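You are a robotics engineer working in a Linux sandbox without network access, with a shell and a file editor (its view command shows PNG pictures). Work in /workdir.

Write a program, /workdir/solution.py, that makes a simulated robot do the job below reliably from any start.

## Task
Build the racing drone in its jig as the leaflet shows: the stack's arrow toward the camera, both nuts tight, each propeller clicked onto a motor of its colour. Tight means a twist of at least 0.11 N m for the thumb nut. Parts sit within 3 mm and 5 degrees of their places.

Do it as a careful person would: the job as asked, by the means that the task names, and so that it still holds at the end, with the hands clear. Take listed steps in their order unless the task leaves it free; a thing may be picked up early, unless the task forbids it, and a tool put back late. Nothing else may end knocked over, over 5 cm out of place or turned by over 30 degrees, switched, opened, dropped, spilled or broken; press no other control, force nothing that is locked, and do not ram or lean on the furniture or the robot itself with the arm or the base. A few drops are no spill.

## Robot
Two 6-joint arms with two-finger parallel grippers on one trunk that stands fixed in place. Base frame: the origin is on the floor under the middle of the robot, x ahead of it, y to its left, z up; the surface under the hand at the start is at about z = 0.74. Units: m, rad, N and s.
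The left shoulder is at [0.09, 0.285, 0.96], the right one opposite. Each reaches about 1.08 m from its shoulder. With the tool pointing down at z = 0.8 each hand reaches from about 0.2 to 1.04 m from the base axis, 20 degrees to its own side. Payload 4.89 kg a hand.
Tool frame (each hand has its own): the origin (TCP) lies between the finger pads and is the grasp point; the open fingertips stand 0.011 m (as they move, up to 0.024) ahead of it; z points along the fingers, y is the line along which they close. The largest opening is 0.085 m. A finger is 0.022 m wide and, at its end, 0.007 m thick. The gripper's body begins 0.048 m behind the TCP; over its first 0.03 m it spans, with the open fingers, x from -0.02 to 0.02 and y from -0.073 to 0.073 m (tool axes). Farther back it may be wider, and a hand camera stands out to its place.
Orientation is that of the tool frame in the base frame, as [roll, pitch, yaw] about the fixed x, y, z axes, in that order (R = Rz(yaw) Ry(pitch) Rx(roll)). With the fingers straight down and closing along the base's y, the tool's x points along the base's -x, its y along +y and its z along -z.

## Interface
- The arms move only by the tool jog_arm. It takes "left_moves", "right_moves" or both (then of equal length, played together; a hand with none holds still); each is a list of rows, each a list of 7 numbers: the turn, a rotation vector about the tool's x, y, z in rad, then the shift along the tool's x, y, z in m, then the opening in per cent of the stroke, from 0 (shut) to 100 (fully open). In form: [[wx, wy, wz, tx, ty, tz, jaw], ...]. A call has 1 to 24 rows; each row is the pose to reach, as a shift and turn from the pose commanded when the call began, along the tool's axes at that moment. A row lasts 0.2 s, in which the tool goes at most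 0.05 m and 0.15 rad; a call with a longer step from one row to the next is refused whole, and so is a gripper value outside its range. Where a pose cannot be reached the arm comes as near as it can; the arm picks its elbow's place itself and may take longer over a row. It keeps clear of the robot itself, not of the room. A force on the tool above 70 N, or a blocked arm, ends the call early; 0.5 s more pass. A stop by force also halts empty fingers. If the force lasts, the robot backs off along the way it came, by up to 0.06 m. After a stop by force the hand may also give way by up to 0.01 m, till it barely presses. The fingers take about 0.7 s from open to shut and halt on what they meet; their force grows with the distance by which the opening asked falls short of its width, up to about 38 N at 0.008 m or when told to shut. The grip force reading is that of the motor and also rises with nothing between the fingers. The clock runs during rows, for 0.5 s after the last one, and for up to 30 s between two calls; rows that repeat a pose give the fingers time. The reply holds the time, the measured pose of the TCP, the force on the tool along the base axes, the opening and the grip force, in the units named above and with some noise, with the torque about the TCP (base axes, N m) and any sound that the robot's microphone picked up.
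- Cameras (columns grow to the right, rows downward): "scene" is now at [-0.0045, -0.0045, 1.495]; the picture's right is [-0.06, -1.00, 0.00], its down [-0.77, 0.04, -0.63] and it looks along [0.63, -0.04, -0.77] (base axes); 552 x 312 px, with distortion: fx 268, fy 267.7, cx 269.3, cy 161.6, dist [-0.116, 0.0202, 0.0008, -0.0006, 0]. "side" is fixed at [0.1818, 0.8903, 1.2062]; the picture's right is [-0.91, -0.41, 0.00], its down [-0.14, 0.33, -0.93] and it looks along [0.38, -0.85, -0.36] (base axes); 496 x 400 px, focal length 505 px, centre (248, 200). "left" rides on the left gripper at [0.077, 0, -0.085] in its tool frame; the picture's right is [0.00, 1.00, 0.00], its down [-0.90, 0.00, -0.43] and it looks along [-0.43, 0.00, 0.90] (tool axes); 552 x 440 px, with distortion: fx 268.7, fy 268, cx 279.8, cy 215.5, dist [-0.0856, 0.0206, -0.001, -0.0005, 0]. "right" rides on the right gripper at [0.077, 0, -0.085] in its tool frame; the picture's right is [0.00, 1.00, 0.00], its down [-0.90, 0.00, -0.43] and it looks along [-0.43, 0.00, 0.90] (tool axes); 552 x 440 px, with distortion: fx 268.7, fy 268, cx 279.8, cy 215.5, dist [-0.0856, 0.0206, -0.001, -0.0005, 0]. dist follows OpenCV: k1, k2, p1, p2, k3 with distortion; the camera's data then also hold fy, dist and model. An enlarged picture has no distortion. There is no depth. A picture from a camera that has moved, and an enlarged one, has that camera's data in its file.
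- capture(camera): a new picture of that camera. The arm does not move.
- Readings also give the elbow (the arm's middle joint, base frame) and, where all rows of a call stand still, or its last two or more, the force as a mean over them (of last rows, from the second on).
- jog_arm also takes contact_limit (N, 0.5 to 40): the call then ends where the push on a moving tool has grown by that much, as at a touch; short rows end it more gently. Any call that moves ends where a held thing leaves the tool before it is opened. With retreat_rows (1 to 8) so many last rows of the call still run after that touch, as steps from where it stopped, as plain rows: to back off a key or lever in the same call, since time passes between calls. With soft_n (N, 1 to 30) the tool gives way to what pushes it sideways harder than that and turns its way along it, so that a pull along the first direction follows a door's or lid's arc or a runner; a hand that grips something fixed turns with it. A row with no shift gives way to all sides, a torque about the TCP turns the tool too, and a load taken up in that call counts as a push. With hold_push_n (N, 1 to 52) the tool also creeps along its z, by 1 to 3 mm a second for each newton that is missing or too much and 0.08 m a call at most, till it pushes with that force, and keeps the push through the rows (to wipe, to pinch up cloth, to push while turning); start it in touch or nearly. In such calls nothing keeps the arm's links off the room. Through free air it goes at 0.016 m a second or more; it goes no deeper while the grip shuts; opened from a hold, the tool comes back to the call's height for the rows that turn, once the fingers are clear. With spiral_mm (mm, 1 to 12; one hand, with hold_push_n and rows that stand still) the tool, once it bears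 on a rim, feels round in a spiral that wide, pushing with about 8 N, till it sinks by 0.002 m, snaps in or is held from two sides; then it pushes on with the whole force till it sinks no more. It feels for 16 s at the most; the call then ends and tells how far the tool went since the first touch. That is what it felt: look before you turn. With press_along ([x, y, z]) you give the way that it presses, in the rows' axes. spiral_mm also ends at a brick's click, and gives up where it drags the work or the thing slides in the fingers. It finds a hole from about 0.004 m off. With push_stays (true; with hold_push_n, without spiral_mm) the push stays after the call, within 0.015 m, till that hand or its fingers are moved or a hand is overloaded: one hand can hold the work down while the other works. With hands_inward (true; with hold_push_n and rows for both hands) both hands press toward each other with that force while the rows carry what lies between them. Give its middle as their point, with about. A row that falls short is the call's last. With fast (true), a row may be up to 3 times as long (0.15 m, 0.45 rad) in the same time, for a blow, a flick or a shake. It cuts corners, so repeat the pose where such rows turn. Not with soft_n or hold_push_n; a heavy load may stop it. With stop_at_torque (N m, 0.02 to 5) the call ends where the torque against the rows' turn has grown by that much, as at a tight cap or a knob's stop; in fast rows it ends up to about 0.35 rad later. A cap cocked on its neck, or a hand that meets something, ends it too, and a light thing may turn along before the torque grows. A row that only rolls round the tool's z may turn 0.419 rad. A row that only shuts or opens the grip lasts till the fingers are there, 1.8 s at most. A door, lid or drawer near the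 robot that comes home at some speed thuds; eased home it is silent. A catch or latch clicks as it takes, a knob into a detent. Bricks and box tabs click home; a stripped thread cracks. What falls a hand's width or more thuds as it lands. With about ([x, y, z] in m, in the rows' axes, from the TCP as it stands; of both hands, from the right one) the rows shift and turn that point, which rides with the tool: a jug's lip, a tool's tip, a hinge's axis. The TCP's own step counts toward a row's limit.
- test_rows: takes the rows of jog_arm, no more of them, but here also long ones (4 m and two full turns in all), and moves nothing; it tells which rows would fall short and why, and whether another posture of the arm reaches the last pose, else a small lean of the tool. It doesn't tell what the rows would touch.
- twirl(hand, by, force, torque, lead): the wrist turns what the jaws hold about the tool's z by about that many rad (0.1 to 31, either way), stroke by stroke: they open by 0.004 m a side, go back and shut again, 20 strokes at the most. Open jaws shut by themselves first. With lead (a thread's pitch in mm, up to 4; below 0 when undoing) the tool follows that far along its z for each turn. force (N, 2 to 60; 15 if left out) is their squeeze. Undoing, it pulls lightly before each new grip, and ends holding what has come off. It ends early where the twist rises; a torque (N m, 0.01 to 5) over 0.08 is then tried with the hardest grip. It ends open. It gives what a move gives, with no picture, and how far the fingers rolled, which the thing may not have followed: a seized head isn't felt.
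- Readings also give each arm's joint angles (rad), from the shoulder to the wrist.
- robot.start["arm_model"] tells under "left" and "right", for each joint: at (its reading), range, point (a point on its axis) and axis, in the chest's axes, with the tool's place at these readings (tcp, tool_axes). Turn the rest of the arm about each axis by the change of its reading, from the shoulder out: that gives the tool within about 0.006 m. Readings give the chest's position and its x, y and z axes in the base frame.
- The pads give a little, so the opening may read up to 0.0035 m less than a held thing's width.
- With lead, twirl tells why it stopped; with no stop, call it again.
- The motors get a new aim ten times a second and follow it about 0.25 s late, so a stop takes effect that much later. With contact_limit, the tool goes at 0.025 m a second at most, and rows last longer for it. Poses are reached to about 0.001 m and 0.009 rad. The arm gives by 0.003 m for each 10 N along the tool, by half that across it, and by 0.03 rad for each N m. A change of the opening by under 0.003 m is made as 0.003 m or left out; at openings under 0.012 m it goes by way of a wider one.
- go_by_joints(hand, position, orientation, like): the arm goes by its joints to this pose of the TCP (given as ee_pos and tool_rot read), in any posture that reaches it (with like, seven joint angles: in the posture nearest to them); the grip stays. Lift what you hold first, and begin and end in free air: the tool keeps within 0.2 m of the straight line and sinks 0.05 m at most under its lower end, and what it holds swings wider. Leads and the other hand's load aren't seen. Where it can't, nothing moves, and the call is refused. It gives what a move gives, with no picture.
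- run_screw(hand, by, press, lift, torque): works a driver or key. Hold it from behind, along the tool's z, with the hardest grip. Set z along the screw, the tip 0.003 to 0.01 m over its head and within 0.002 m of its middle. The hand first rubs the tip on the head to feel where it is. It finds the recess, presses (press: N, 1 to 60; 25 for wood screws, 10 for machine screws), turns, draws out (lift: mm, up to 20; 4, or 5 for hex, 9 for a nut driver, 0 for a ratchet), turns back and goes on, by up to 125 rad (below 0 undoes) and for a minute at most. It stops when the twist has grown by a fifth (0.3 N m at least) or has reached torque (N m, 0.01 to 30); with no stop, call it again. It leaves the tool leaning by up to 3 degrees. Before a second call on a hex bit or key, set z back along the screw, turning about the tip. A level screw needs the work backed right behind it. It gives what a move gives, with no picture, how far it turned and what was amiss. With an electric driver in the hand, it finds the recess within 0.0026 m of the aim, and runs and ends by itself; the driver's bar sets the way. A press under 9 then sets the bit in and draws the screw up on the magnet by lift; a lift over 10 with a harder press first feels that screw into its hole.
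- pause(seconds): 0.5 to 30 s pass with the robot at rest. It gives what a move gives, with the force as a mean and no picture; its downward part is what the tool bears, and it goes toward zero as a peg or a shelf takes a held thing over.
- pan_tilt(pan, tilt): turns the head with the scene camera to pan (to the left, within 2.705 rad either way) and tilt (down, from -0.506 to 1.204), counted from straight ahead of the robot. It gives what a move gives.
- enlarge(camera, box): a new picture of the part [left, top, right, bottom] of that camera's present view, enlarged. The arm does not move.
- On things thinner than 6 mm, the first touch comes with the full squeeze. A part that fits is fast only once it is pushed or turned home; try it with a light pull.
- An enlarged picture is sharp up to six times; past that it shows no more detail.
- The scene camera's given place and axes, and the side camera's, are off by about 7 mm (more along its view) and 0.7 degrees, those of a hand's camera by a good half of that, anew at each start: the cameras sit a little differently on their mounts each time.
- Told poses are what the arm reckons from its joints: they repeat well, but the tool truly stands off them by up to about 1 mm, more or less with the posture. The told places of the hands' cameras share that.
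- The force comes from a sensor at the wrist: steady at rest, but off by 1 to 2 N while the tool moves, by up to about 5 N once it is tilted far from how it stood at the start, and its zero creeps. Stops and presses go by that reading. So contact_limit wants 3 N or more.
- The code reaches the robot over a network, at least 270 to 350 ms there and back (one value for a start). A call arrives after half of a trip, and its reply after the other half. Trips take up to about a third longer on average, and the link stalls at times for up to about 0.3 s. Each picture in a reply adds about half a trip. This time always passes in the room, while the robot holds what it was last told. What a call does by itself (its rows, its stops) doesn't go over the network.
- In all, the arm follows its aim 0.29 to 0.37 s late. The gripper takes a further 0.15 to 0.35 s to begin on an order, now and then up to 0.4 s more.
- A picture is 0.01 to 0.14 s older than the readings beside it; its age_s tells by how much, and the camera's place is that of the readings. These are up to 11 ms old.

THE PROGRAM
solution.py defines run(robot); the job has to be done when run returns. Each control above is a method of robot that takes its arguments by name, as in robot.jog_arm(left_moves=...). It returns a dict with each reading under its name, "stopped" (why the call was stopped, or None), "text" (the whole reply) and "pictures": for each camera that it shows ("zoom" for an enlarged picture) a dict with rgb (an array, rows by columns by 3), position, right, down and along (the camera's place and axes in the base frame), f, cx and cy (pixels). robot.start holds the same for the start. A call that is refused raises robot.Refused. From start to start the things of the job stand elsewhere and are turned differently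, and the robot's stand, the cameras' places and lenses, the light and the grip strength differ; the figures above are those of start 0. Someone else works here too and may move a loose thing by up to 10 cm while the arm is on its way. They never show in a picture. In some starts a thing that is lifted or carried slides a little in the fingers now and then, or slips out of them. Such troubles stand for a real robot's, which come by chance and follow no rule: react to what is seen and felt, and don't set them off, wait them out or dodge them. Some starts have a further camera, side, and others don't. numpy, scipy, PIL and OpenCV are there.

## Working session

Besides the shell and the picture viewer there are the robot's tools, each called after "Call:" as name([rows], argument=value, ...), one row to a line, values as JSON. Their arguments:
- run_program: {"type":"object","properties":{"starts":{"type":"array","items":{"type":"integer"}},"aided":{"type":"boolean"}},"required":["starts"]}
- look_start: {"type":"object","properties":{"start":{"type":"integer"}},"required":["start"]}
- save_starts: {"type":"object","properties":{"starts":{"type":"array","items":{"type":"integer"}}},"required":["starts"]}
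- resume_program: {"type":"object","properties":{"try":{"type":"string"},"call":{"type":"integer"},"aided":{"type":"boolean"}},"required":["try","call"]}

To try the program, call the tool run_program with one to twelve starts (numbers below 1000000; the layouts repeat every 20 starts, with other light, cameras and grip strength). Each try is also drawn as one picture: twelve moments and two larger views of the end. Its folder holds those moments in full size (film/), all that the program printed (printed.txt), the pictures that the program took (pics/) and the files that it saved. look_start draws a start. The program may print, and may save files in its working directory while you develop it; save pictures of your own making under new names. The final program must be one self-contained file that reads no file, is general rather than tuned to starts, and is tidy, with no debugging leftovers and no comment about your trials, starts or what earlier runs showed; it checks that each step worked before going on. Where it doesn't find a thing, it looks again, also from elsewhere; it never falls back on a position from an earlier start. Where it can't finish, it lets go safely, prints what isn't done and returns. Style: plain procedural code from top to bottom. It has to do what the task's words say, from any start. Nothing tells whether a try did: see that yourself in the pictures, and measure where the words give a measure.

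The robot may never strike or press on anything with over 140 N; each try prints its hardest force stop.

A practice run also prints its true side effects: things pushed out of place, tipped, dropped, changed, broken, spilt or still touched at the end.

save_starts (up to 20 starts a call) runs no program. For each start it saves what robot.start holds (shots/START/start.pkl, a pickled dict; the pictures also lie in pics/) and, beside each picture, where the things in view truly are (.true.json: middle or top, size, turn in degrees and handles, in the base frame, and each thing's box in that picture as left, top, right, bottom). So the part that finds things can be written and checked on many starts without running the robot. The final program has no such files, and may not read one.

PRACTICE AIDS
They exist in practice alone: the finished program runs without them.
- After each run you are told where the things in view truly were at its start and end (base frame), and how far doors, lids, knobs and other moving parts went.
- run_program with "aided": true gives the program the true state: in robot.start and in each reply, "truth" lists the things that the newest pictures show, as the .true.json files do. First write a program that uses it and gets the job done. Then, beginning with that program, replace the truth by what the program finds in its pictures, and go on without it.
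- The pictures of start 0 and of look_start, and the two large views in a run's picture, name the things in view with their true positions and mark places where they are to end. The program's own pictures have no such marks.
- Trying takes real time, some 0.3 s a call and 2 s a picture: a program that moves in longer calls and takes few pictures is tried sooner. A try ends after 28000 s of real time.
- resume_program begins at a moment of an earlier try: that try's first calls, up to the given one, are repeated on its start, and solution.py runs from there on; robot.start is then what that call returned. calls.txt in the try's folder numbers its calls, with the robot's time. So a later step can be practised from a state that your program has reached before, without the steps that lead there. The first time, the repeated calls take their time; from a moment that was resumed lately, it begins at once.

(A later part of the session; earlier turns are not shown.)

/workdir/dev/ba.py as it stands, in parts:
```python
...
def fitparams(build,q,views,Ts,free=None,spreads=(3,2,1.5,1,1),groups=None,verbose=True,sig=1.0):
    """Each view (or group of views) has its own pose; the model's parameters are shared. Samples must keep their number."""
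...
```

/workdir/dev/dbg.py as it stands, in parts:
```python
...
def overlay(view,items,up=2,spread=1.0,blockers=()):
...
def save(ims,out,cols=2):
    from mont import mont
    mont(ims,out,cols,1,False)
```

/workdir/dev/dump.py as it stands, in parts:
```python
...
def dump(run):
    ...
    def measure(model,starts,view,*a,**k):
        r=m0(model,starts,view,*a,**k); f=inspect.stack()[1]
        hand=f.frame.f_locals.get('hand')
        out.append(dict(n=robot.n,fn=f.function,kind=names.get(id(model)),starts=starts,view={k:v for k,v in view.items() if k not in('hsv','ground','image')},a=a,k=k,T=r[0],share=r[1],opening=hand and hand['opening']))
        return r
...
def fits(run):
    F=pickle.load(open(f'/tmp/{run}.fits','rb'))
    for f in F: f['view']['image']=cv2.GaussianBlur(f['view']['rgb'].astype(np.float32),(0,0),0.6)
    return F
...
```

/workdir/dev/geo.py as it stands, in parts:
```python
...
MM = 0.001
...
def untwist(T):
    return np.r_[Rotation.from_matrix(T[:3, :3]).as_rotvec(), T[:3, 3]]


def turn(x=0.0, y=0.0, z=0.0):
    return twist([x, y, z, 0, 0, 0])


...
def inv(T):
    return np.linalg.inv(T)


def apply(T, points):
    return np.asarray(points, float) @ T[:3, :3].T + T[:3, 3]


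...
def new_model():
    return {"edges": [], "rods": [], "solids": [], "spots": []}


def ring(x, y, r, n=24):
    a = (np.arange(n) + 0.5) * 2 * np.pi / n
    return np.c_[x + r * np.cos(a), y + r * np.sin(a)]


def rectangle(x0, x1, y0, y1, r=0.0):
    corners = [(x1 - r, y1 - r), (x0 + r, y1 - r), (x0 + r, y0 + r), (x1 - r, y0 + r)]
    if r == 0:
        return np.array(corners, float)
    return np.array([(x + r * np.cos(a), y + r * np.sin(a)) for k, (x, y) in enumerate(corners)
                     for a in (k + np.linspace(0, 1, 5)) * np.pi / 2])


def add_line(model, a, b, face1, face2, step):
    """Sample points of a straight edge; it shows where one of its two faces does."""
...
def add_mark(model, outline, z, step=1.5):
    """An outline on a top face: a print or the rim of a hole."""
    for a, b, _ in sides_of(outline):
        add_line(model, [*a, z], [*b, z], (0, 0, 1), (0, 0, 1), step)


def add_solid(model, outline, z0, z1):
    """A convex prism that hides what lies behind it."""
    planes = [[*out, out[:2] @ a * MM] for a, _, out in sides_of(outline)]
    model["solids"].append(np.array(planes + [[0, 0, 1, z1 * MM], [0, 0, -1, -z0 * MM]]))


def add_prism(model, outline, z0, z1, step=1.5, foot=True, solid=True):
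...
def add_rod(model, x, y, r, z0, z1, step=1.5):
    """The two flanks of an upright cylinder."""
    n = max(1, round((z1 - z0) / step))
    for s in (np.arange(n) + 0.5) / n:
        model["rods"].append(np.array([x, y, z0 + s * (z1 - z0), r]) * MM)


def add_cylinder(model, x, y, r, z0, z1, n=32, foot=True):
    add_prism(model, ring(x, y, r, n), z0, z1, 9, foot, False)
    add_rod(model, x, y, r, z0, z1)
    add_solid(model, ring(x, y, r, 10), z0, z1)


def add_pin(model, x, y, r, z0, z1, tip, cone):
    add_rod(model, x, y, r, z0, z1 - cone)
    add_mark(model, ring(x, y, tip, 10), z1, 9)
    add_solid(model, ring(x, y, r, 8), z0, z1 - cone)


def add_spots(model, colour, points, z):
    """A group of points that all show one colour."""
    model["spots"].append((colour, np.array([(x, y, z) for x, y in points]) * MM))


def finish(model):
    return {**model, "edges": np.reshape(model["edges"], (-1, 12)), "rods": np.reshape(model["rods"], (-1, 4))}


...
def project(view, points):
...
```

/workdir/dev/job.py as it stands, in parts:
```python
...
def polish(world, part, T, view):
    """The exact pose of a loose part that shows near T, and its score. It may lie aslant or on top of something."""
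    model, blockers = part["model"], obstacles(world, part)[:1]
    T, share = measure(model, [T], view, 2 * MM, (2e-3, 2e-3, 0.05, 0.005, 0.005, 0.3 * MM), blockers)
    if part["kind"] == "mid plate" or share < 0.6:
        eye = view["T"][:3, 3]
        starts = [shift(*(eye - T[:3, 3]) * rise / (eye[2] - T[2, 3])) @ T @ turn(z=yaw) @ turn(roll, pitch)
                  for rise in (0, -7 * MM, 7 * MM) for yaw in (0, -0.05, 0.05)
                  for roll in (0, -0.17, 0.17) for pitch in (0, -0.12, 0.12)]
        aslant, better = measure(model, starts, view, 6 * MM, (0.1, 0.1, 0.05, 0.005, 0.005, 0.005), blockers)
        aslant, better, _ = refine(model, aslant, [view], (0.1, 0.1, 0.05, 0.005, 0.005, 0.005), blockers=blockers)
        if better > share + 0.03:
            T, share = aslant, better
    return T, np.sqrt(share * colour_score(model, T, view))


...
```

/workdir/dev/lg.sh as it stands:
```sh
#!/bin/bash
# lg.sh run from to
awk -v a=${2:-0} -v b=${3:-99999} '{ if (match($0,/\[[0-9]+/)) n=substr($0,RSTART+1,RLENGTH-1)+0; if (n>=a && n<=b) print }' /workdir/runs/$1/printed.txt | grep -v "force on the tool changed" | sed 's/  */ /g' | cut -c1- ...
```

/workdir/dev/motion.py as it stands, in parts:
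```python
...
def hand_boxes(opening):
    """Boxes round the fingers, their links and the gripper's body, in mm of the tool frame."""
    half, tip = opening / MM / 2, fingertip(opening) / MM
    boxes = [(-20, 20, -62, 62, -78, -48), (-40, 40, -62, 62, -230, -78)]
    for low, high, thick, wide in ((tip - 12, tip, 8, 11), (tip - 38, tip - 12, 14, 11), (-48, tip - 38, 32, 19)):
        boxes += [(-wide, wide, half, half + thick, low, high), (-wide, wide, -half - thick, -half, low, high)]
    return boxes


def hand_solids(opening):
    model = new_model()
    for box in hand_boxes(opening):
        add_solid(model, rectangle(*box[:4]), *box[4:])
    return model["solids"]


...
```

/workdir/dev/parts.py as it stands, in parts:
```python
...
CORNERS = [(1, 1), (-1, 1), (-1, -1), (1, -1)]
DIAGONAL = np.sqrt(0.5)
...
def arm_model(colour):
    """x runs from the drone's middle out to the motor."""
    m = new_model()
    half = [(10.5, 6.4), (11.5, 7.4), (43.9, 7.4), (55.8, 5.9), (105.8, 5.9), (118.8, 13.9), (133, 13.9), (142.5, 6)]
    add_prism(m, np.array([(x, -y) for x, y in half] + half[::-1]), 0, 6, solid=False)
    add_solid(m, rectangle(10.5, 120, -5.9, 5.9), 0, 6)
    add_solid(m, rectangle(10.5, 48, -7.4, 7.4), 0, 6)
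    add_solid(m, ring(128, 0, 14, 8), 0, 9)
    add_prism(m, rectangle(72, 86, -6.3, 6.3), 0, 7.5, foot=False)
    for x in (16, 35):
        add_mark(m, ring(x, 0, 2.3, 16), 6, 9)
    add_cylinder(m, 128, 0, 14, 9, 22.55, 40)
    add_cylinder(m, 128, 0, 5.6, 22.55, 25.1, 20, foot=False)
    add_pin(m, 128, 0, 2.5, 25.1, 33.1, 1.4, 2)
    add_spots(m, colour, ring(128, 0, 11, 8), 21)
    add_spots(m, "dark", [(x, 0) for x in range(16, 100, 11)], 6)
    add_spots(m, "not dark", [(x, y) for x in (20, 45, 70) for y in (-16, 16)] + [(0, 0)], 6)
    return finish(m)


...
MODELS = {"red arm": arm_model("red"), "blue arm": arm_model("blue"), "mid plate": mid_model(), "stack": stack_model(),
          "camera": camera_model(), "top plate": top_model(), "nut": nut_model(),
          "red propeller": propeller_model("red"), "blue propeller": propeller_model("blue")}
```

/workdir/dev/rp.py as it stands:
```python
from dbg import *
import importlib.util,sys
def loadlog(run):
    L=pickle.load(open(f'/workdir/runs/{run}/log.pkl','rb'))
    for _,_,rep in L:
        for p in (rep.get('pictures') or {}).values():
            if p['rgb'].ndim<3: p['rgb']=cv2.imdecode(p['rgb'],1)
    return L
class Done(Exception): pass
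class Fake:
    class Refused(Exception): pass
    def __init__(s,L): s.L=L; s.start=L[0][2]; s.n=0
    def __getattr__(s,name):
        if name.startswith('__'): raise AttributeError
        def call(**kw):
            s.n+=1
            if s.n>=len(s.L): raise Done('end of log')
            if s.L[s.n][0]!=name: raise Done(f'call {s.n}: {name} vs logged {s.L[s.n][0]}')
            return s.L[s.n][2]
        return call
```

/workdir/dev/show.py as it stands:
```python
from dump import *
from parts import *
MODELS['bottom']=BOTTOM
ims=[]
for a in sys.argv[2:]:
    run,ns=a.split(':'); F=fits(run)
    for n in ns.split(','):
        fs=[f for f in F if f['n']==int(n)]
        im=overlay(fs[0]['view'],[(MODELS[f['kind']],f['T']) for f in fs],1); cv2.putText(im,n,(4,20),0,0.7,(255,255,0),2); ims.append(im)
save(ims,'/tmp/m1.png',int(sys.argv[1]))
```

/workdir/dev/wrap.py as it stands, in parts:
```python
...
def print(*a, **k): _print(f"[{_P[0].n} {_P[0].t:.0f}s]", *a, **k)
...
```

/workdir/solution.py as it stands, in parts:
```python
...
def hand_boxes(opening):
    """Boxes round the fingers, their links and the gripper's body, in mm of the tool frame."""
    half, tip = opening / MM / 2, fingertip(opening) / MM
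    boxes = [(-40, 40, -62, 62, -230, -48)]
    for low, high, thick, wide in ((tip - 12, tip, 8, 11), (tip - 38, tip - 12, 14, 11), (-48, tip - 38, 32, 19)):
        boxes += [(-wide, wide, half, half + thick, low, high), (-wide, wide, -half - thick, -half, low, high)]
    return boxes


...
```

```bash
cd /workdir/dev && cat > t7.py <<'E'
from dump import *
from job import *
ims=[]
for a in sys.argv[1:]:
  run,ns=a.split(':'); F=fits(run)
  for n in ns.split(','):
    f=[f for f in F if f['n']==int(n)][0]
    v=f['view']; v['blockers']=[(hand_solids(f['opening']),v['tool'])]
    m=MODELS[f['kind']]
    T,sh=measure(m,f['starts'],v,5*MM,(0.02,0.05,0.02,0.003,0.002,0.001))
    v2={**v,'rgb':(255*(v['rgb']/255.)**0.55).astype(np.uint8)}
    im=overlay(v2,[(m,T)],3)[:,552*3//2-190:552*3//2+190].copy(); cv2.putText(im,n,(4,20),0,0.7,(255,255,0),2); ims.append(im)
save(ims,'/tmp/m1.png',len(ims))
E
python3 t7.py 008_start5:30,37,94,100
```

```text
(no output)
```

View /tmp/m1.png

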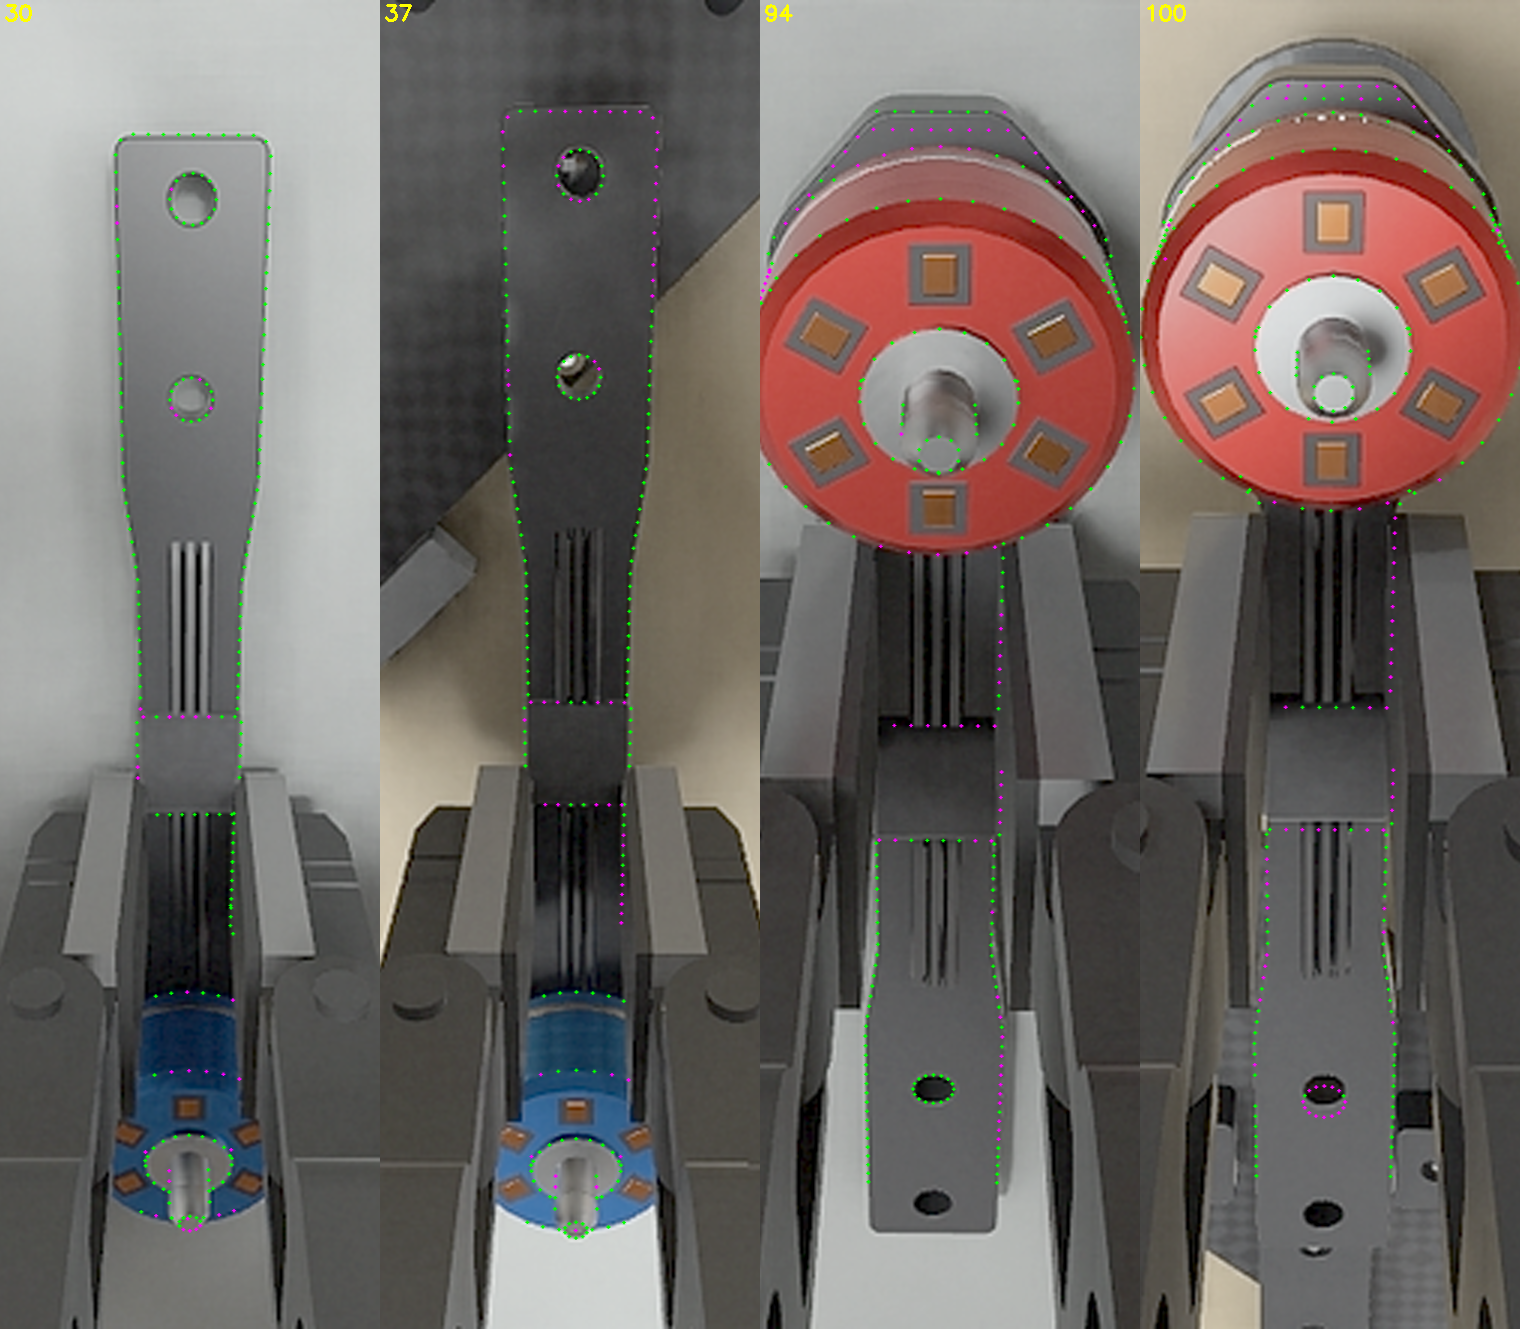

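```bash
cd /workdir/dev && cat ba.py | head -50; cat > /tmp/q.py <<'E'
import sys; sys.path.insert(0,'/workdir/dev')
from dump import *
from job import *
ims=[]
F=fits('008_start5')
for n,box in ((94,(200,20,350,200)),(142,(200,20,350,200))):
    f=[f for f in F if f['n']==n][0]
    v=f['view']; v['blockers']=[(hand_solids(f['opening']),v['tool'])]
    m=MODELS[f['kind']]
    T,sh=measure(m,f['starts'],v,5*MM,(0.02,0.05,0.02,0.003,0.002,0.001))
    v2={**v,'rgb':(255*(v['rgb']/255.)**0.6).astype(np.uint8)}
    im=overlay(v2,[(m,T)],4)[box[1]*4:box[3]*4,box[0]*4:box[2]*4].copy(); ims.append(im)
save(ims,'/tmp/m1.png',2)
E
python3 /tmp/q.py
```

```text
from dbg import *
from scipy.optimize import least_squares
def load(run,pref):
    L=pickle.load(open(f'../runs/{run}/log.pkl','rb'))
    return [(e['name'],e) for e in L if e['name'].startswith(pref)]
def fitparams(build,q,views,Ts,free=None,spreads=(3,2,1.5,1,1),groups=None,verbose=True,sig=1.0):
    """Each view (or group of views) has its own pose; the model's parameters are shared. Samples must keep their number."""
    names=[k for k in q if free is None or k in free]
    groups=groups or list(range(len(views)))
    Ts=list(Ts); q=dict(q); q0=dict(q)
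    for spread in spreads:
      for it in range(2):
        M=finish(build(q))
        dM=[]
        for k in names:
            for eps in (1e-3,-1e-3):
                M2=finish(build({**q,k:q[k]+eps}))
                if M2['edges'].shape==M['edges'].shape and M2['rods'].shape==M['rods'].shape: break
            dM.append((M2,eps))
        n=len(names)+6*len(Ts); H=np.zeros((n,n)); g=np.zeros(n); tot=0; hit=0; rs=[]
        for v,gi in zip(views,groups):
            T=Ts[gi]
            P,A=visible_edges(M,T,v)
            if not len(P): continue
            px,nr=edge_pixels(v,T,P,A); off,cl=match_edges(v,px,nr,spread)
            J=np.zeros((len(P),n))
            from scipy.spatial import cKDTree
            for j,(M2,eps) in enumerate(dM):
                P2,_=visible_edges({**M2,'solids':[]},T,{**v,'blockers':[]})
                d,ix=cKDTree(P2).query(P)
                J[:,j]=((project(v,apply(T,P2[ix]))-px)*nr).sum(1)/eps*(d<1e-5)
            for j in range(6):
                J[:,len(names)+6*gi+j]=((project(v,apply(T@twist(np.eye(6)[j]*1e-5),P))-px)*nr).sum(1)/1e-5
            w=cl/(1+(off/(0.7*spread))**2)**2
            H+=J.T@(J*w[:,None]); g+=J.T@(w*off); tot+=len(P); hit+=((abs(off)<1)&(cl>.4)).sum(); rs+=list(off[(abs(off)<1.5)&(cl>.4)])
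        for j,k in enumerate(names): H[j,j]+=1/sig**2; g[j]-=(q[k]-q0[k])/sig**2
        H+=np.eye(n)*1e-3
        x=np.linalg.solve(H,g)
        for j,k in enumerate(names): q[k]+=x[j]
        for i in range(len(Ts)): Ts[i]=Ts[i]@twist(x[len(names)+6*i:len(names)+6*i+6])
    if verbose:
        C=np.sqrt(np.diag(np.linalg.inv(H)))*0.4
        print('hit',hit/tot,'rms',np.std(rs)); print(', '.join(f'{k}={q[k]:.2f}({C[j]:.2f})' for j,k in enumerate(names)))
    return q,Ts
```

View /tmp/m1.png

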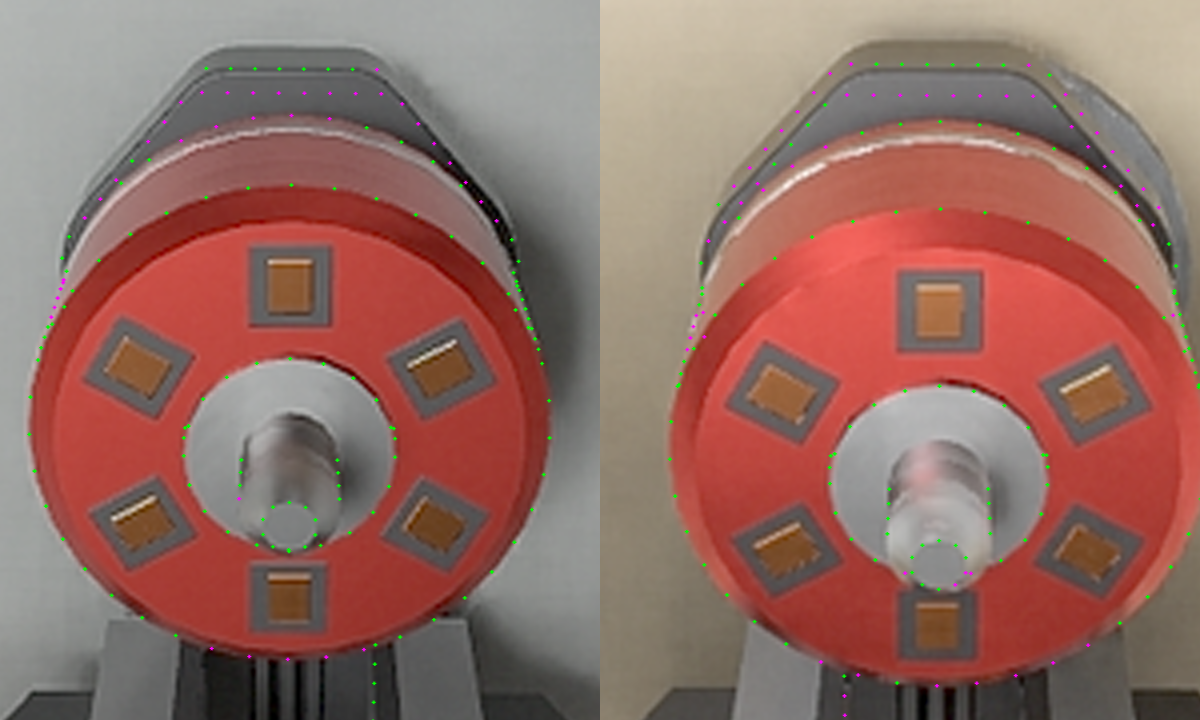

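```bash
cd /workdir/dev && python3 - <<'E'
s=open('motion.py').read()
s=s.replace('''    boxes = [(-20, 20, -62, 62, -78, -48), (-40, 40, -62, 62, -230, -78)]
''','''    boxes = [(-40, 40, -62, 62, -230, -48)]
''').replace('''    for box in hand_boxes(opening):
        add_solid(model''','''    for box in hand_boxes(opening)[1:]:
        add_solid(model''')
open('motion.py','w').write(s)
E
cat > m8.py <<'E'
from dump import *
from job import *
from ba import fitparams
def build(q):
    m = new_model()
    half = [(q['x0'], q['w0']-1), (q['x0']+1, q['w0']), (q['x1'], q['w0']), (q['x2'], q['w1']), (q['x3'], q['w1']), (q['x4'], q['w2']), (q['x5'], q['w2']), (q['x6'], q['w3'])]
    add_prism(m, np.array([(x, -y) for x, y in half] + half[::-1]), 0, 6, solid=False)
    add_solid(m, rectangle(10.5, 120, -5.9, 5.9), 0, 6)
    add_solid(m, rectangle(10.5, 48, -7.4, 7.4), 0, 6)
    add_solid(m, ring(128, 0, 13.5, 8), 0, 9)
    add_prism(m, rectangle(q['t0'], q['t1'], -q['tw'], q['tw']), 0, q['tz'], foot=False)
    for x in (16, 35):
        add_mark(m, ring(x, 0, q['hr'], 16), 6, 9)
    add_cylinder(m, 128, 0, q['br'], q['b0'], q['b1'], 40)
    add_mark(m, ring(128,0,q['tr'],40), q['bt'], 9)
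    for k in range(6):
        R=turn(z=k*np.pi/3)[:2,:2]
        add_mark(m, rectangle(q['v0'],q['v1'],-q['vw'],q['vw'])@R.T+(128,0), q['bt']+0.1, 2.2)
    add_cylinder(m, 128, 0, q['cr'], q['bt'], q['cz'], 20, foot=False)
    add_pin(m, 128, 0, q['sr'], q['cz'], q['sz'], q['st'], 2)
    return m
q=dict(x0=10.5,w0=7.4,x1=43.9,x2=55.8,w1=5.9,x3=105.8,x4=118.8,w2=13.9,x5=134,x6=144,w3=5,t0=72,t1=86,tw=6.3,tz=7.5,hr=2.3,br=14,b0=9,b1=22.55,tr=12.6,bt=24,v0=6.8,v1=11.2,vw=2.2,cr=5.6,cz=25.1,sr=2.5,sz=33.1,st=1.4)
views=[];Ts=[]
for run in ('008_start5','008_start0','008_start6'):
    for f in fits(run):
        if f['kind'] and 'arm' in f['kind'] and f['share']>0.72 and f['fn'] in('measure_in_hand','is_seated'):
            v=f['view']
            if f['opening']: v['blockers']=[(hand_solids(f['opening']),v['tool'])]
            T,sh=measure(finish(build(q)),f['starts'],v,5*MM,(0.02,0.05,0.02,0.003,0.002,0.001))
            if sh>0.65: views.append(v); Ts.append(T)
print(len(views))
q,Ts=fitparams(build,q,views,Ts,spreads=(2,1.5,1,1,1))
pickle.dump((q,views,Ts),open('/tmp/arm.pk','wb'))
E
time python3 m8.py
```

```text
45
hit 0.8506964596633778 rms 0.47117981114293933
x0=10.46(0.01), w0=7.46(0.01), x1=43.85(0.10), x2=55.56(0.10), w1=6.02(0.00), x3=105.94(0.05), x4=118.79(0.07), w2=13.92(0.02), x5=134.01(0.05), x6=144.03(0.03), w3=5.05(0.03), t0=72.19(0.02), t1=86.21(0.02), tw=6.08(0.01), tz=7.00(0.04), hr=2.39(0.01), br=13.97(0.01), b0=8.74(0.05), b1=22.34(0.05), tr=12.50(0.01), bt=23.76(0.05), v0=6.85(0.01), v1=11.33(0.01), vw=2.14(0.01), cr=5.59(0.01), cz=24.88(0.05), sr=2.56(0.01), sz=32.86(0.05), st=1.33(0.01)
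real	0m20.763s
user	0m27.987s
sys	0m0.697s
```

```bash
cd /workdir/dev && python3 - <<'E'
s=open('parts.py').read()
a=s.index('    half = [(10.5, 6.4)'); b=s.index('    add_spots(m, colour, ring(128')
s=s[:a]+'''    half = [(10.5, 6.5), (11.5, 7.5), (44, 7.5), (56, 6), (106, 6), (119, 14), (134, 14), (144, 5)]
    add_prism(m, np.array([(x, -y) for x, y in half] + half[::-1]), 0, 6, solid=False)
    add_solid(m, rectangle(10.5, 120, -6, 6), 0, 6)
    add_solid(m, rectangle(10.5, 48, -7.5, 7.5), 0, 6)
    add_solid(m, ring(128, 0, 14, 8), 0, 9)
    add_prism(m, rectangle(72.2, 86.2, -6.1, 6.1), 0, 7, foot=False)
    for x in (16, 35):
        add_mark(m, ring(x, 0, 2.4, 16), 6, 9)
    add_cylinder(m, 128, 0, 14, 8.9, 22.45, 40)
    add_mark(m, ring(128, 0, 12.5, 40), 23.9, 9)
    for k in range(6):
        add_mark(m, rectangle(6.85, 11.3, -2.15, 2.15) @ turn(z=k * np.pi / 3)[:2, :2] + (128, 0), 24, 2.2)
    add_cylinder(m, 128, 0, 5.6, 23.9, 25, 20, foot=False)
    add_pin(m, 128, 0, 2.5, 25, 33, 1.35, 2)
'''+s[b:]
open('parts.py','w').write(s)
E
python3 show.py 3 008_start5:247,286,331,312,306,315
```

```text
(no output)
```

View /tmp/m1.png

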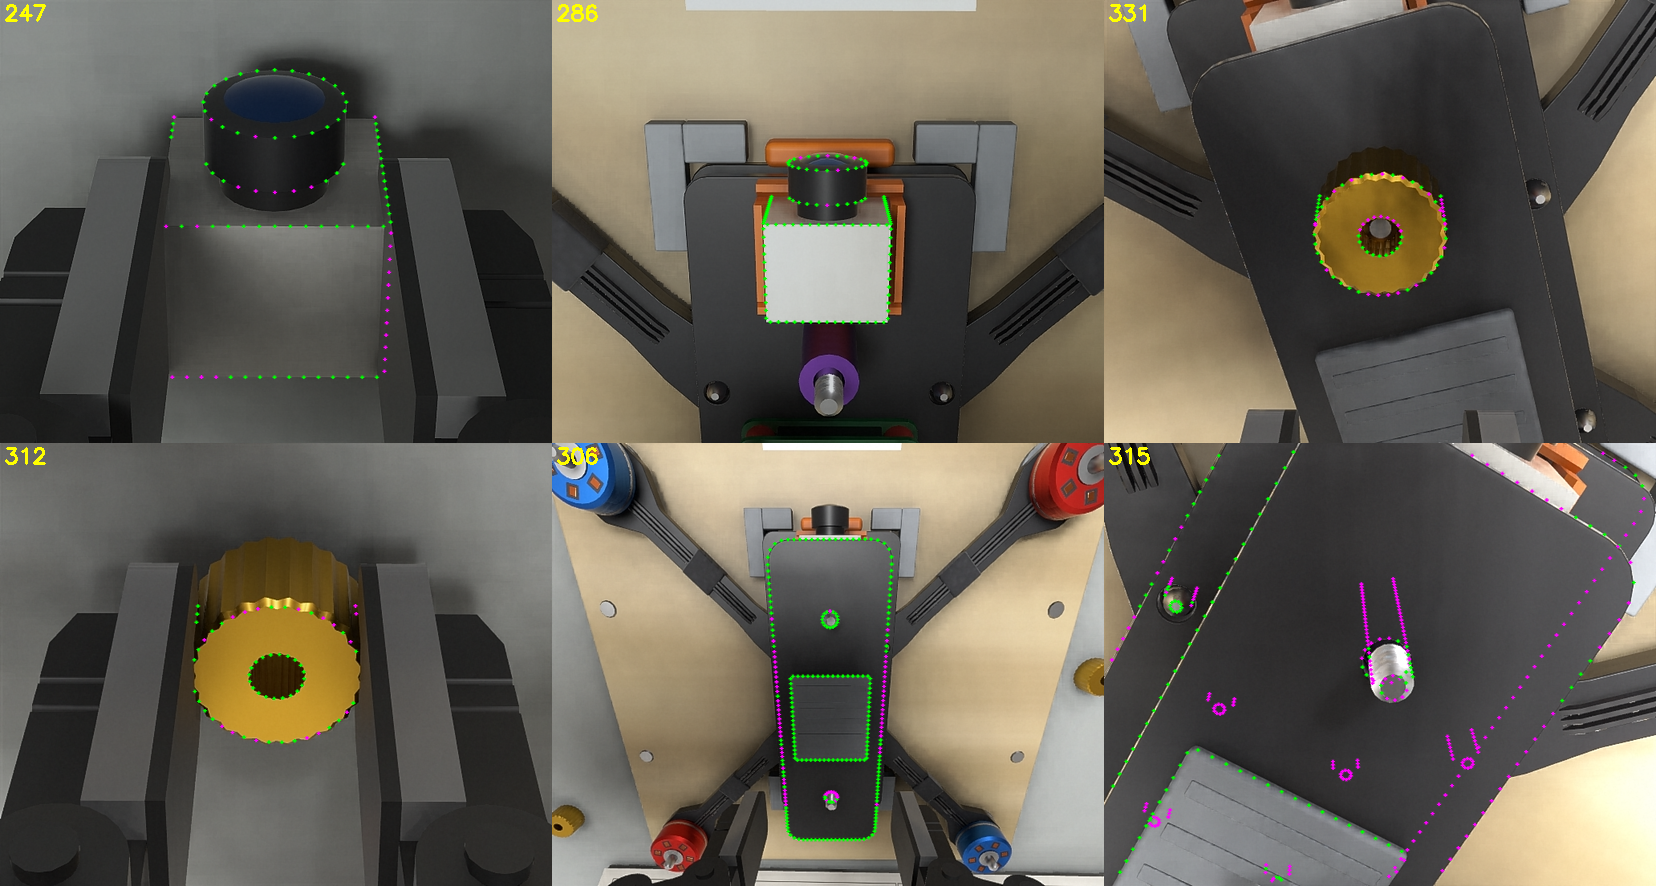

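```bash
cd /workdir/dev && cat > /tmp/q.py <<'E'
import sys; sys.path.insert(0,'/workdir/dev')
from dump import *
from job import *
ims=[]
for run,n in (('008_start5',250),('008_start5',180),('008_start5',217),('008_start0',200),('008_start0',159),('008_start0',208)):
    f=[f for f in fits(run) if f['n']==n][0]
    v=f['view']; T=f['T']; m=MODELS[f['kind']]
    c=project(v,apply(T,(-0.058,0,0.008) if f['kind']=='mid plate' else (0,0,0.008))); s=0.024*v['K'][0,0]/np.linalg.norm(apply(T,(-0.058,0,0))-v['T'][:3,3])
    up=int(round(260/s))
    im=overlay({**v,'rgb':(255*(v['rgb']/255.)**0.7).astype(np.uint8)},[(m,T)],up)
    im=np.pad(im,((300,300),(300,300),(0,0)))
    x,y=(c*up+300).astype(int); ims.append(im[y-260:y+260,x-260:x+260].copy())
    print(run,n,f['kind'],(apply(inv(T),v['T'][:3,3])*1000).round(0))
save(ims,'/tmp/m1.png',3)
E
python3 /tmp/q.py; ./lg.sh 008_start0 195 212
```

```text
008_start5 250 mid plate [-82. -10. 176.]
008_start5 180 mid plate [-84.   2. 110.]
008_start5 217 mid plate [-52.   2. 166.]
008_start0 200 mid plate [-82.  -4. 172.]
[197 376s] in hand 0.86 [ 2.3 -4.9 4.9 0.4 -0.1 -0.6] open 0.022
[200 382s] anchor mid plate 0.79 [-0.2 1. -2.5 -0.2 0.3 0.4]
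[203 386s] in hand 0.92 [ 0.7 3.2 1.2 -0.2 0. 0.2] open 0.022
[203 386s] miss [[0.21, 0.14, 0.13], [0.11, 0.22, 0.08]] tilt 0.002
[204 389s] lowered to 0.4 [-0.6 -0.4 -0.5] open 0.022
[208 394s] seated? camera 0.97 [-0. -0.6 0.5] [-0.001 -0.002 0.002]
[208 394s] done: camera
[211 404s] spot top plate 0.88 [-0.0003 -0. -2.0532 0.8239 -0.2336 0.7516]
[211 404s] take right cost 0.2 gap 0.005 [ 0. -0. 0. 0. 0. 0.019]Traceback (most recent call last):
  File "/tmp/q.py", line 7, in <module>
    v=f['view']; T=f['T']; m=MODELS[f['kind']]
                             ~~~~~~^^^^^^^^^^^
KeyError: 'bottom'
```

View /tmp/m1.png

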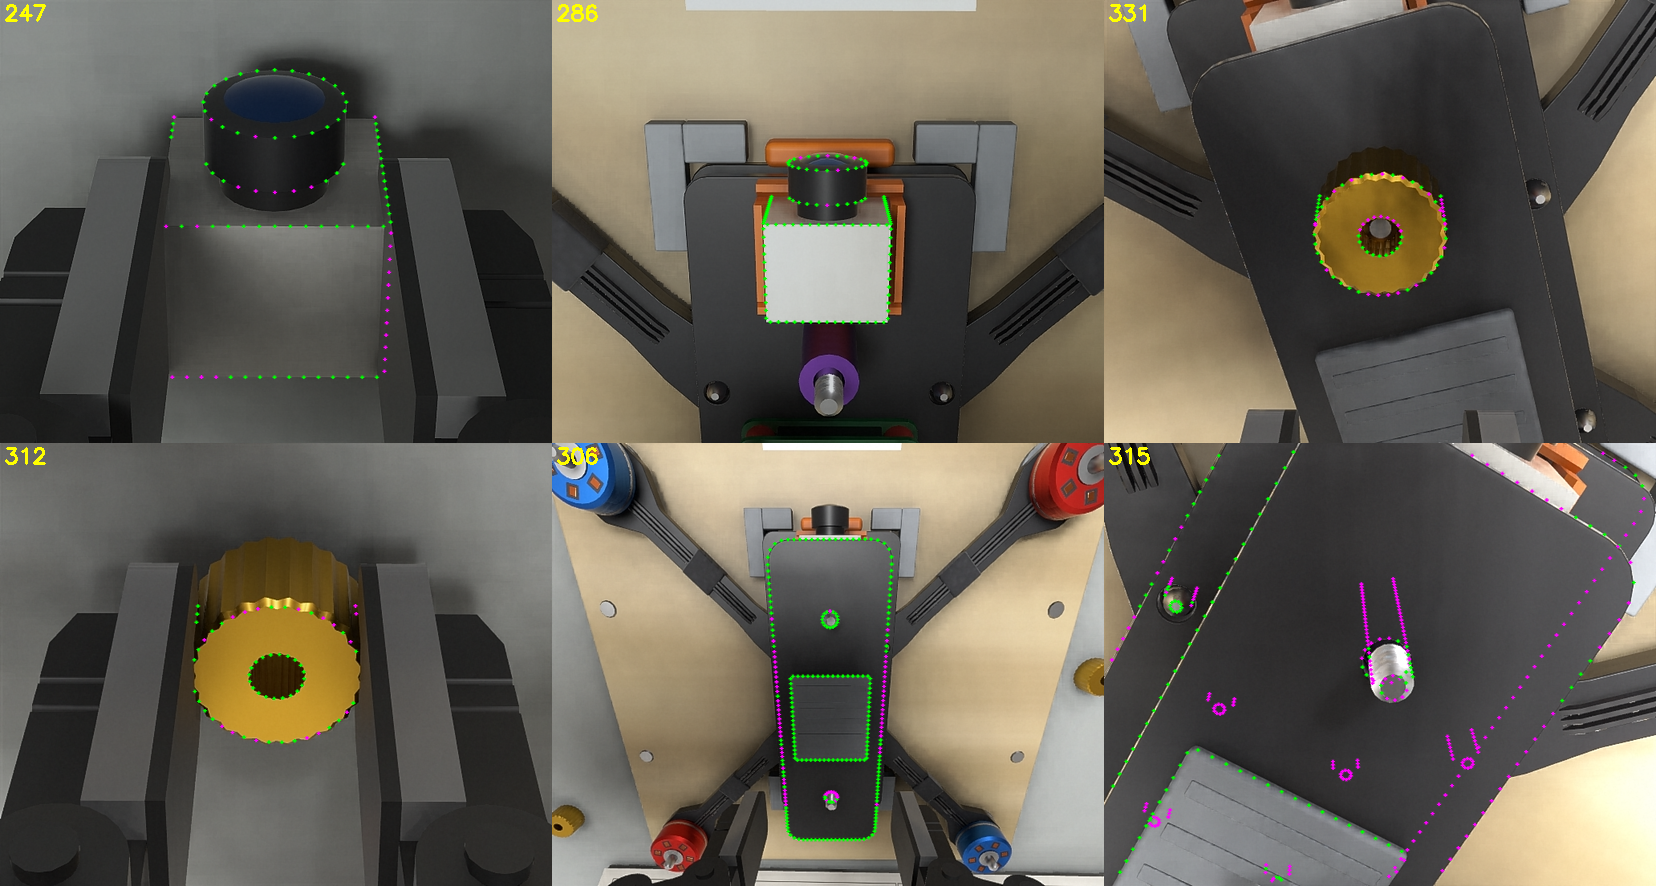

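```bash
cd /workdir/dev && sed -i "s/('008_start0',159),//; s/,('008_start0',208))/,('008_start0',208),('008_start5',286))/" /tmp/q.py && python3 /tmp/q.py
```

```text
008_start5 250 mid plate [-82. -10. 176.]
008_start5 180 mid plate [-84.   2. 110.]
008_start5 217 mid plate [-52.   2. 166.]
008_start0 200 mid plate [-82.  -4. 172.]
008_start0 208 camera [-45.   7. 156.]
008_start5 286 camera [-45.   1. 159.]
```

View /tmp/m1.png

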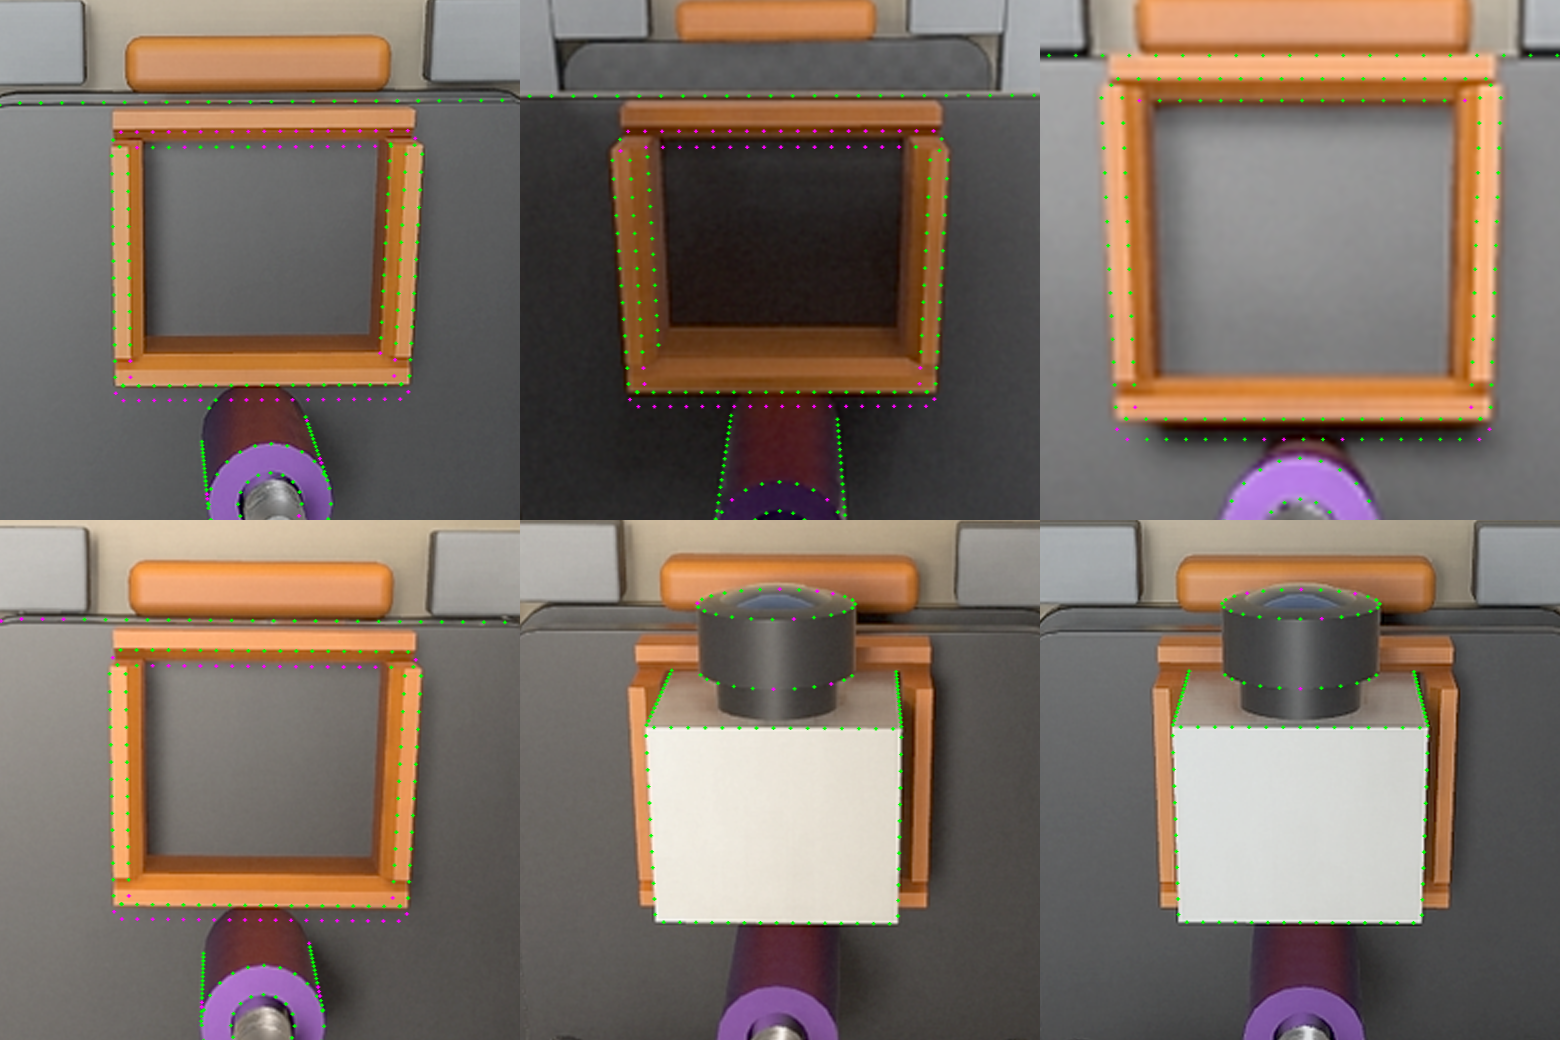

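```bash
cd /workdir/dev && cat > m9.py <<'E'
from dump import *
from job import *
from ba import fitparams
def build(q):
    m = new_model()
    add_prism(m, rectangle(q['x0'], q['x1'], -q['w'], q['w'], q['r']), 0, 2.8, 2)
    for x in (-40, 40):
        add_cylinder(m, x, 0, q['sr'], 2.8, q['sz'], 24)
        add_mark(m, ring(x, 0, q['sh'], 16), q['sz'], 9)
    for sx, sy in CORNERS:
        add_mark(m, ring(sx * DIAGONAL * 35, sy * DIAGONAL * 35, q['hr'], 12), 2.8, 9)
        add_pin(m, sx * 15.25, sy * 15.25, 1.5, 2.8, 18.9, 0.64, 2)
    add_mark(m, rectangle(q['f0'],q['f1'],-q['fw'],q['fw']), 2.8)
    for s in (-1,1):
        add_line(m,(q['s0'],s*q['so'],q['h']),(q['s1'],s*q['so'],q['h']),(0,0,1),(0,0,1),1.5)
        add_solid(m,rectangle(-69,-50,*sorted((s*11.7,s*14))),2.8,12)
    add_line(m,(q['ro'],-14,q['h']),(q['ro'],14,q['h']),(0,0,1),(0,0,1),1.5)
    add_line(m,(q['fo'],-14,q['fh']),(q['fo'],14,q['fh']),(0,0,1),(0,0,1),1.5)
    add_solid(m,rectangle(-49.7,-47.5,-14,14),2.8,12)
    add_solid(m,rectangle(-71.5,-69.3,-14,14),2.8,7)
    return m
q=dict(x0=-72,x1=66,w=29,r=5,sr=5.5,sz=28.9,sh=2.9,hr=3,f0=-69,f1=-50,fw=11.5,s0=-68.5,s1=-50,so=14,h=13.9,ro=-47.4,fo=-71.6,fh=9.2)
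views=[];Ts=[]
for run in ('008_start5','008_start0'):
    for f in fits(run):
        if f['kind']=='mid plate' and f['share']>0.72 and f['fn'] in('measure_in_hand','is_seated','measure_anchors') and f['n']<(251 if '5' in run else 201):
            v=f['view']
            if f['opening']: v['blockers']=[(hand_solids(f['opening']),v['tool'])]
            views.append(v); Ts.append(f['T'])
print(len(views))
q,Ts=fitparams(build,q,views,Ts,free=[k for k in q if k not in('s0','s1')],spreads=(2,1.5,1,1,1))
ims=[overlay(views[i],[(finish(build(q)),Ts[i])],1) for i in (0,5,-1)]
def nut(q):
    m=new_model()
    add_prism(m, ring(0,0,q['r'],40), 0, q['h'], 9, True, False)
    add_rod(m,0,0,q['rr'],0,q['h']); add_solid(m, ring(0,0,8.5,10),0,12)
    add_mark(m, ring(0, 0, q['hr'], 20), q['h'], 9)
    return m
q=dict(r=8.8,rr=9,h=12,hr=2.9)
views=[];Ts=[]
for f in fits('008_start5'):
    if f['kind']=='nut' and f['n'] in (312,318,331):
        T,sh=measure(finish(nut(q)),[f['T']],f['view'],3*MM,(0.02,0.05,0.02,0.003,0.002,0.002)); print(sh,(untwist(inv(f['T'])@T)*1000).round(1))
        views.append(f['view']); Ts.append(T)
q,Ts=fitparams(nut,q,views,Ts,free=['rr','hr','r'],spreads=(3,2,1.5,1.5),sig=0.3)
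ims+=[overlay(v,[(finish(nut(q)),T)],1) for v,T in zip(views,Ts)]
save(ims,'/tmp/m1.png',3)
E
python3 m9.py
```

```text
17
hit 0.8907207307563774 rms 0.3991317770113471
x0=-72.00(0.01), x1=65.89(0.03), w=28.92(0.01), r=4.77(0.03), sr=5.50(0.00), sz=28.90(0.01), sh=2.89(0.01), hr=2.96(0.01), f0=-69.21(0.03), f1=-50.10(0.01), fw=11.38(0.01), so=14.08(0.01), h=13.77(0.06), ro=-47.36(0.02), fo=-71.48(0.02), fh=7.46(0.11)
0.9 [ 7.1 24.3 -0.  -1.1  0.6  1.2]
0.8873239436619719 [10.7 25.4  0.  -1.2  0.7  1.3]
0.8539325842696629 [  1.2 -16.8  -0.    0.5  -0.1  -0.7]
hit 0.5793650793650794 rms 0.7417832825048238
r=8.50(0.05), rr=8.60(0.04), hr=2.85(0.02)
```

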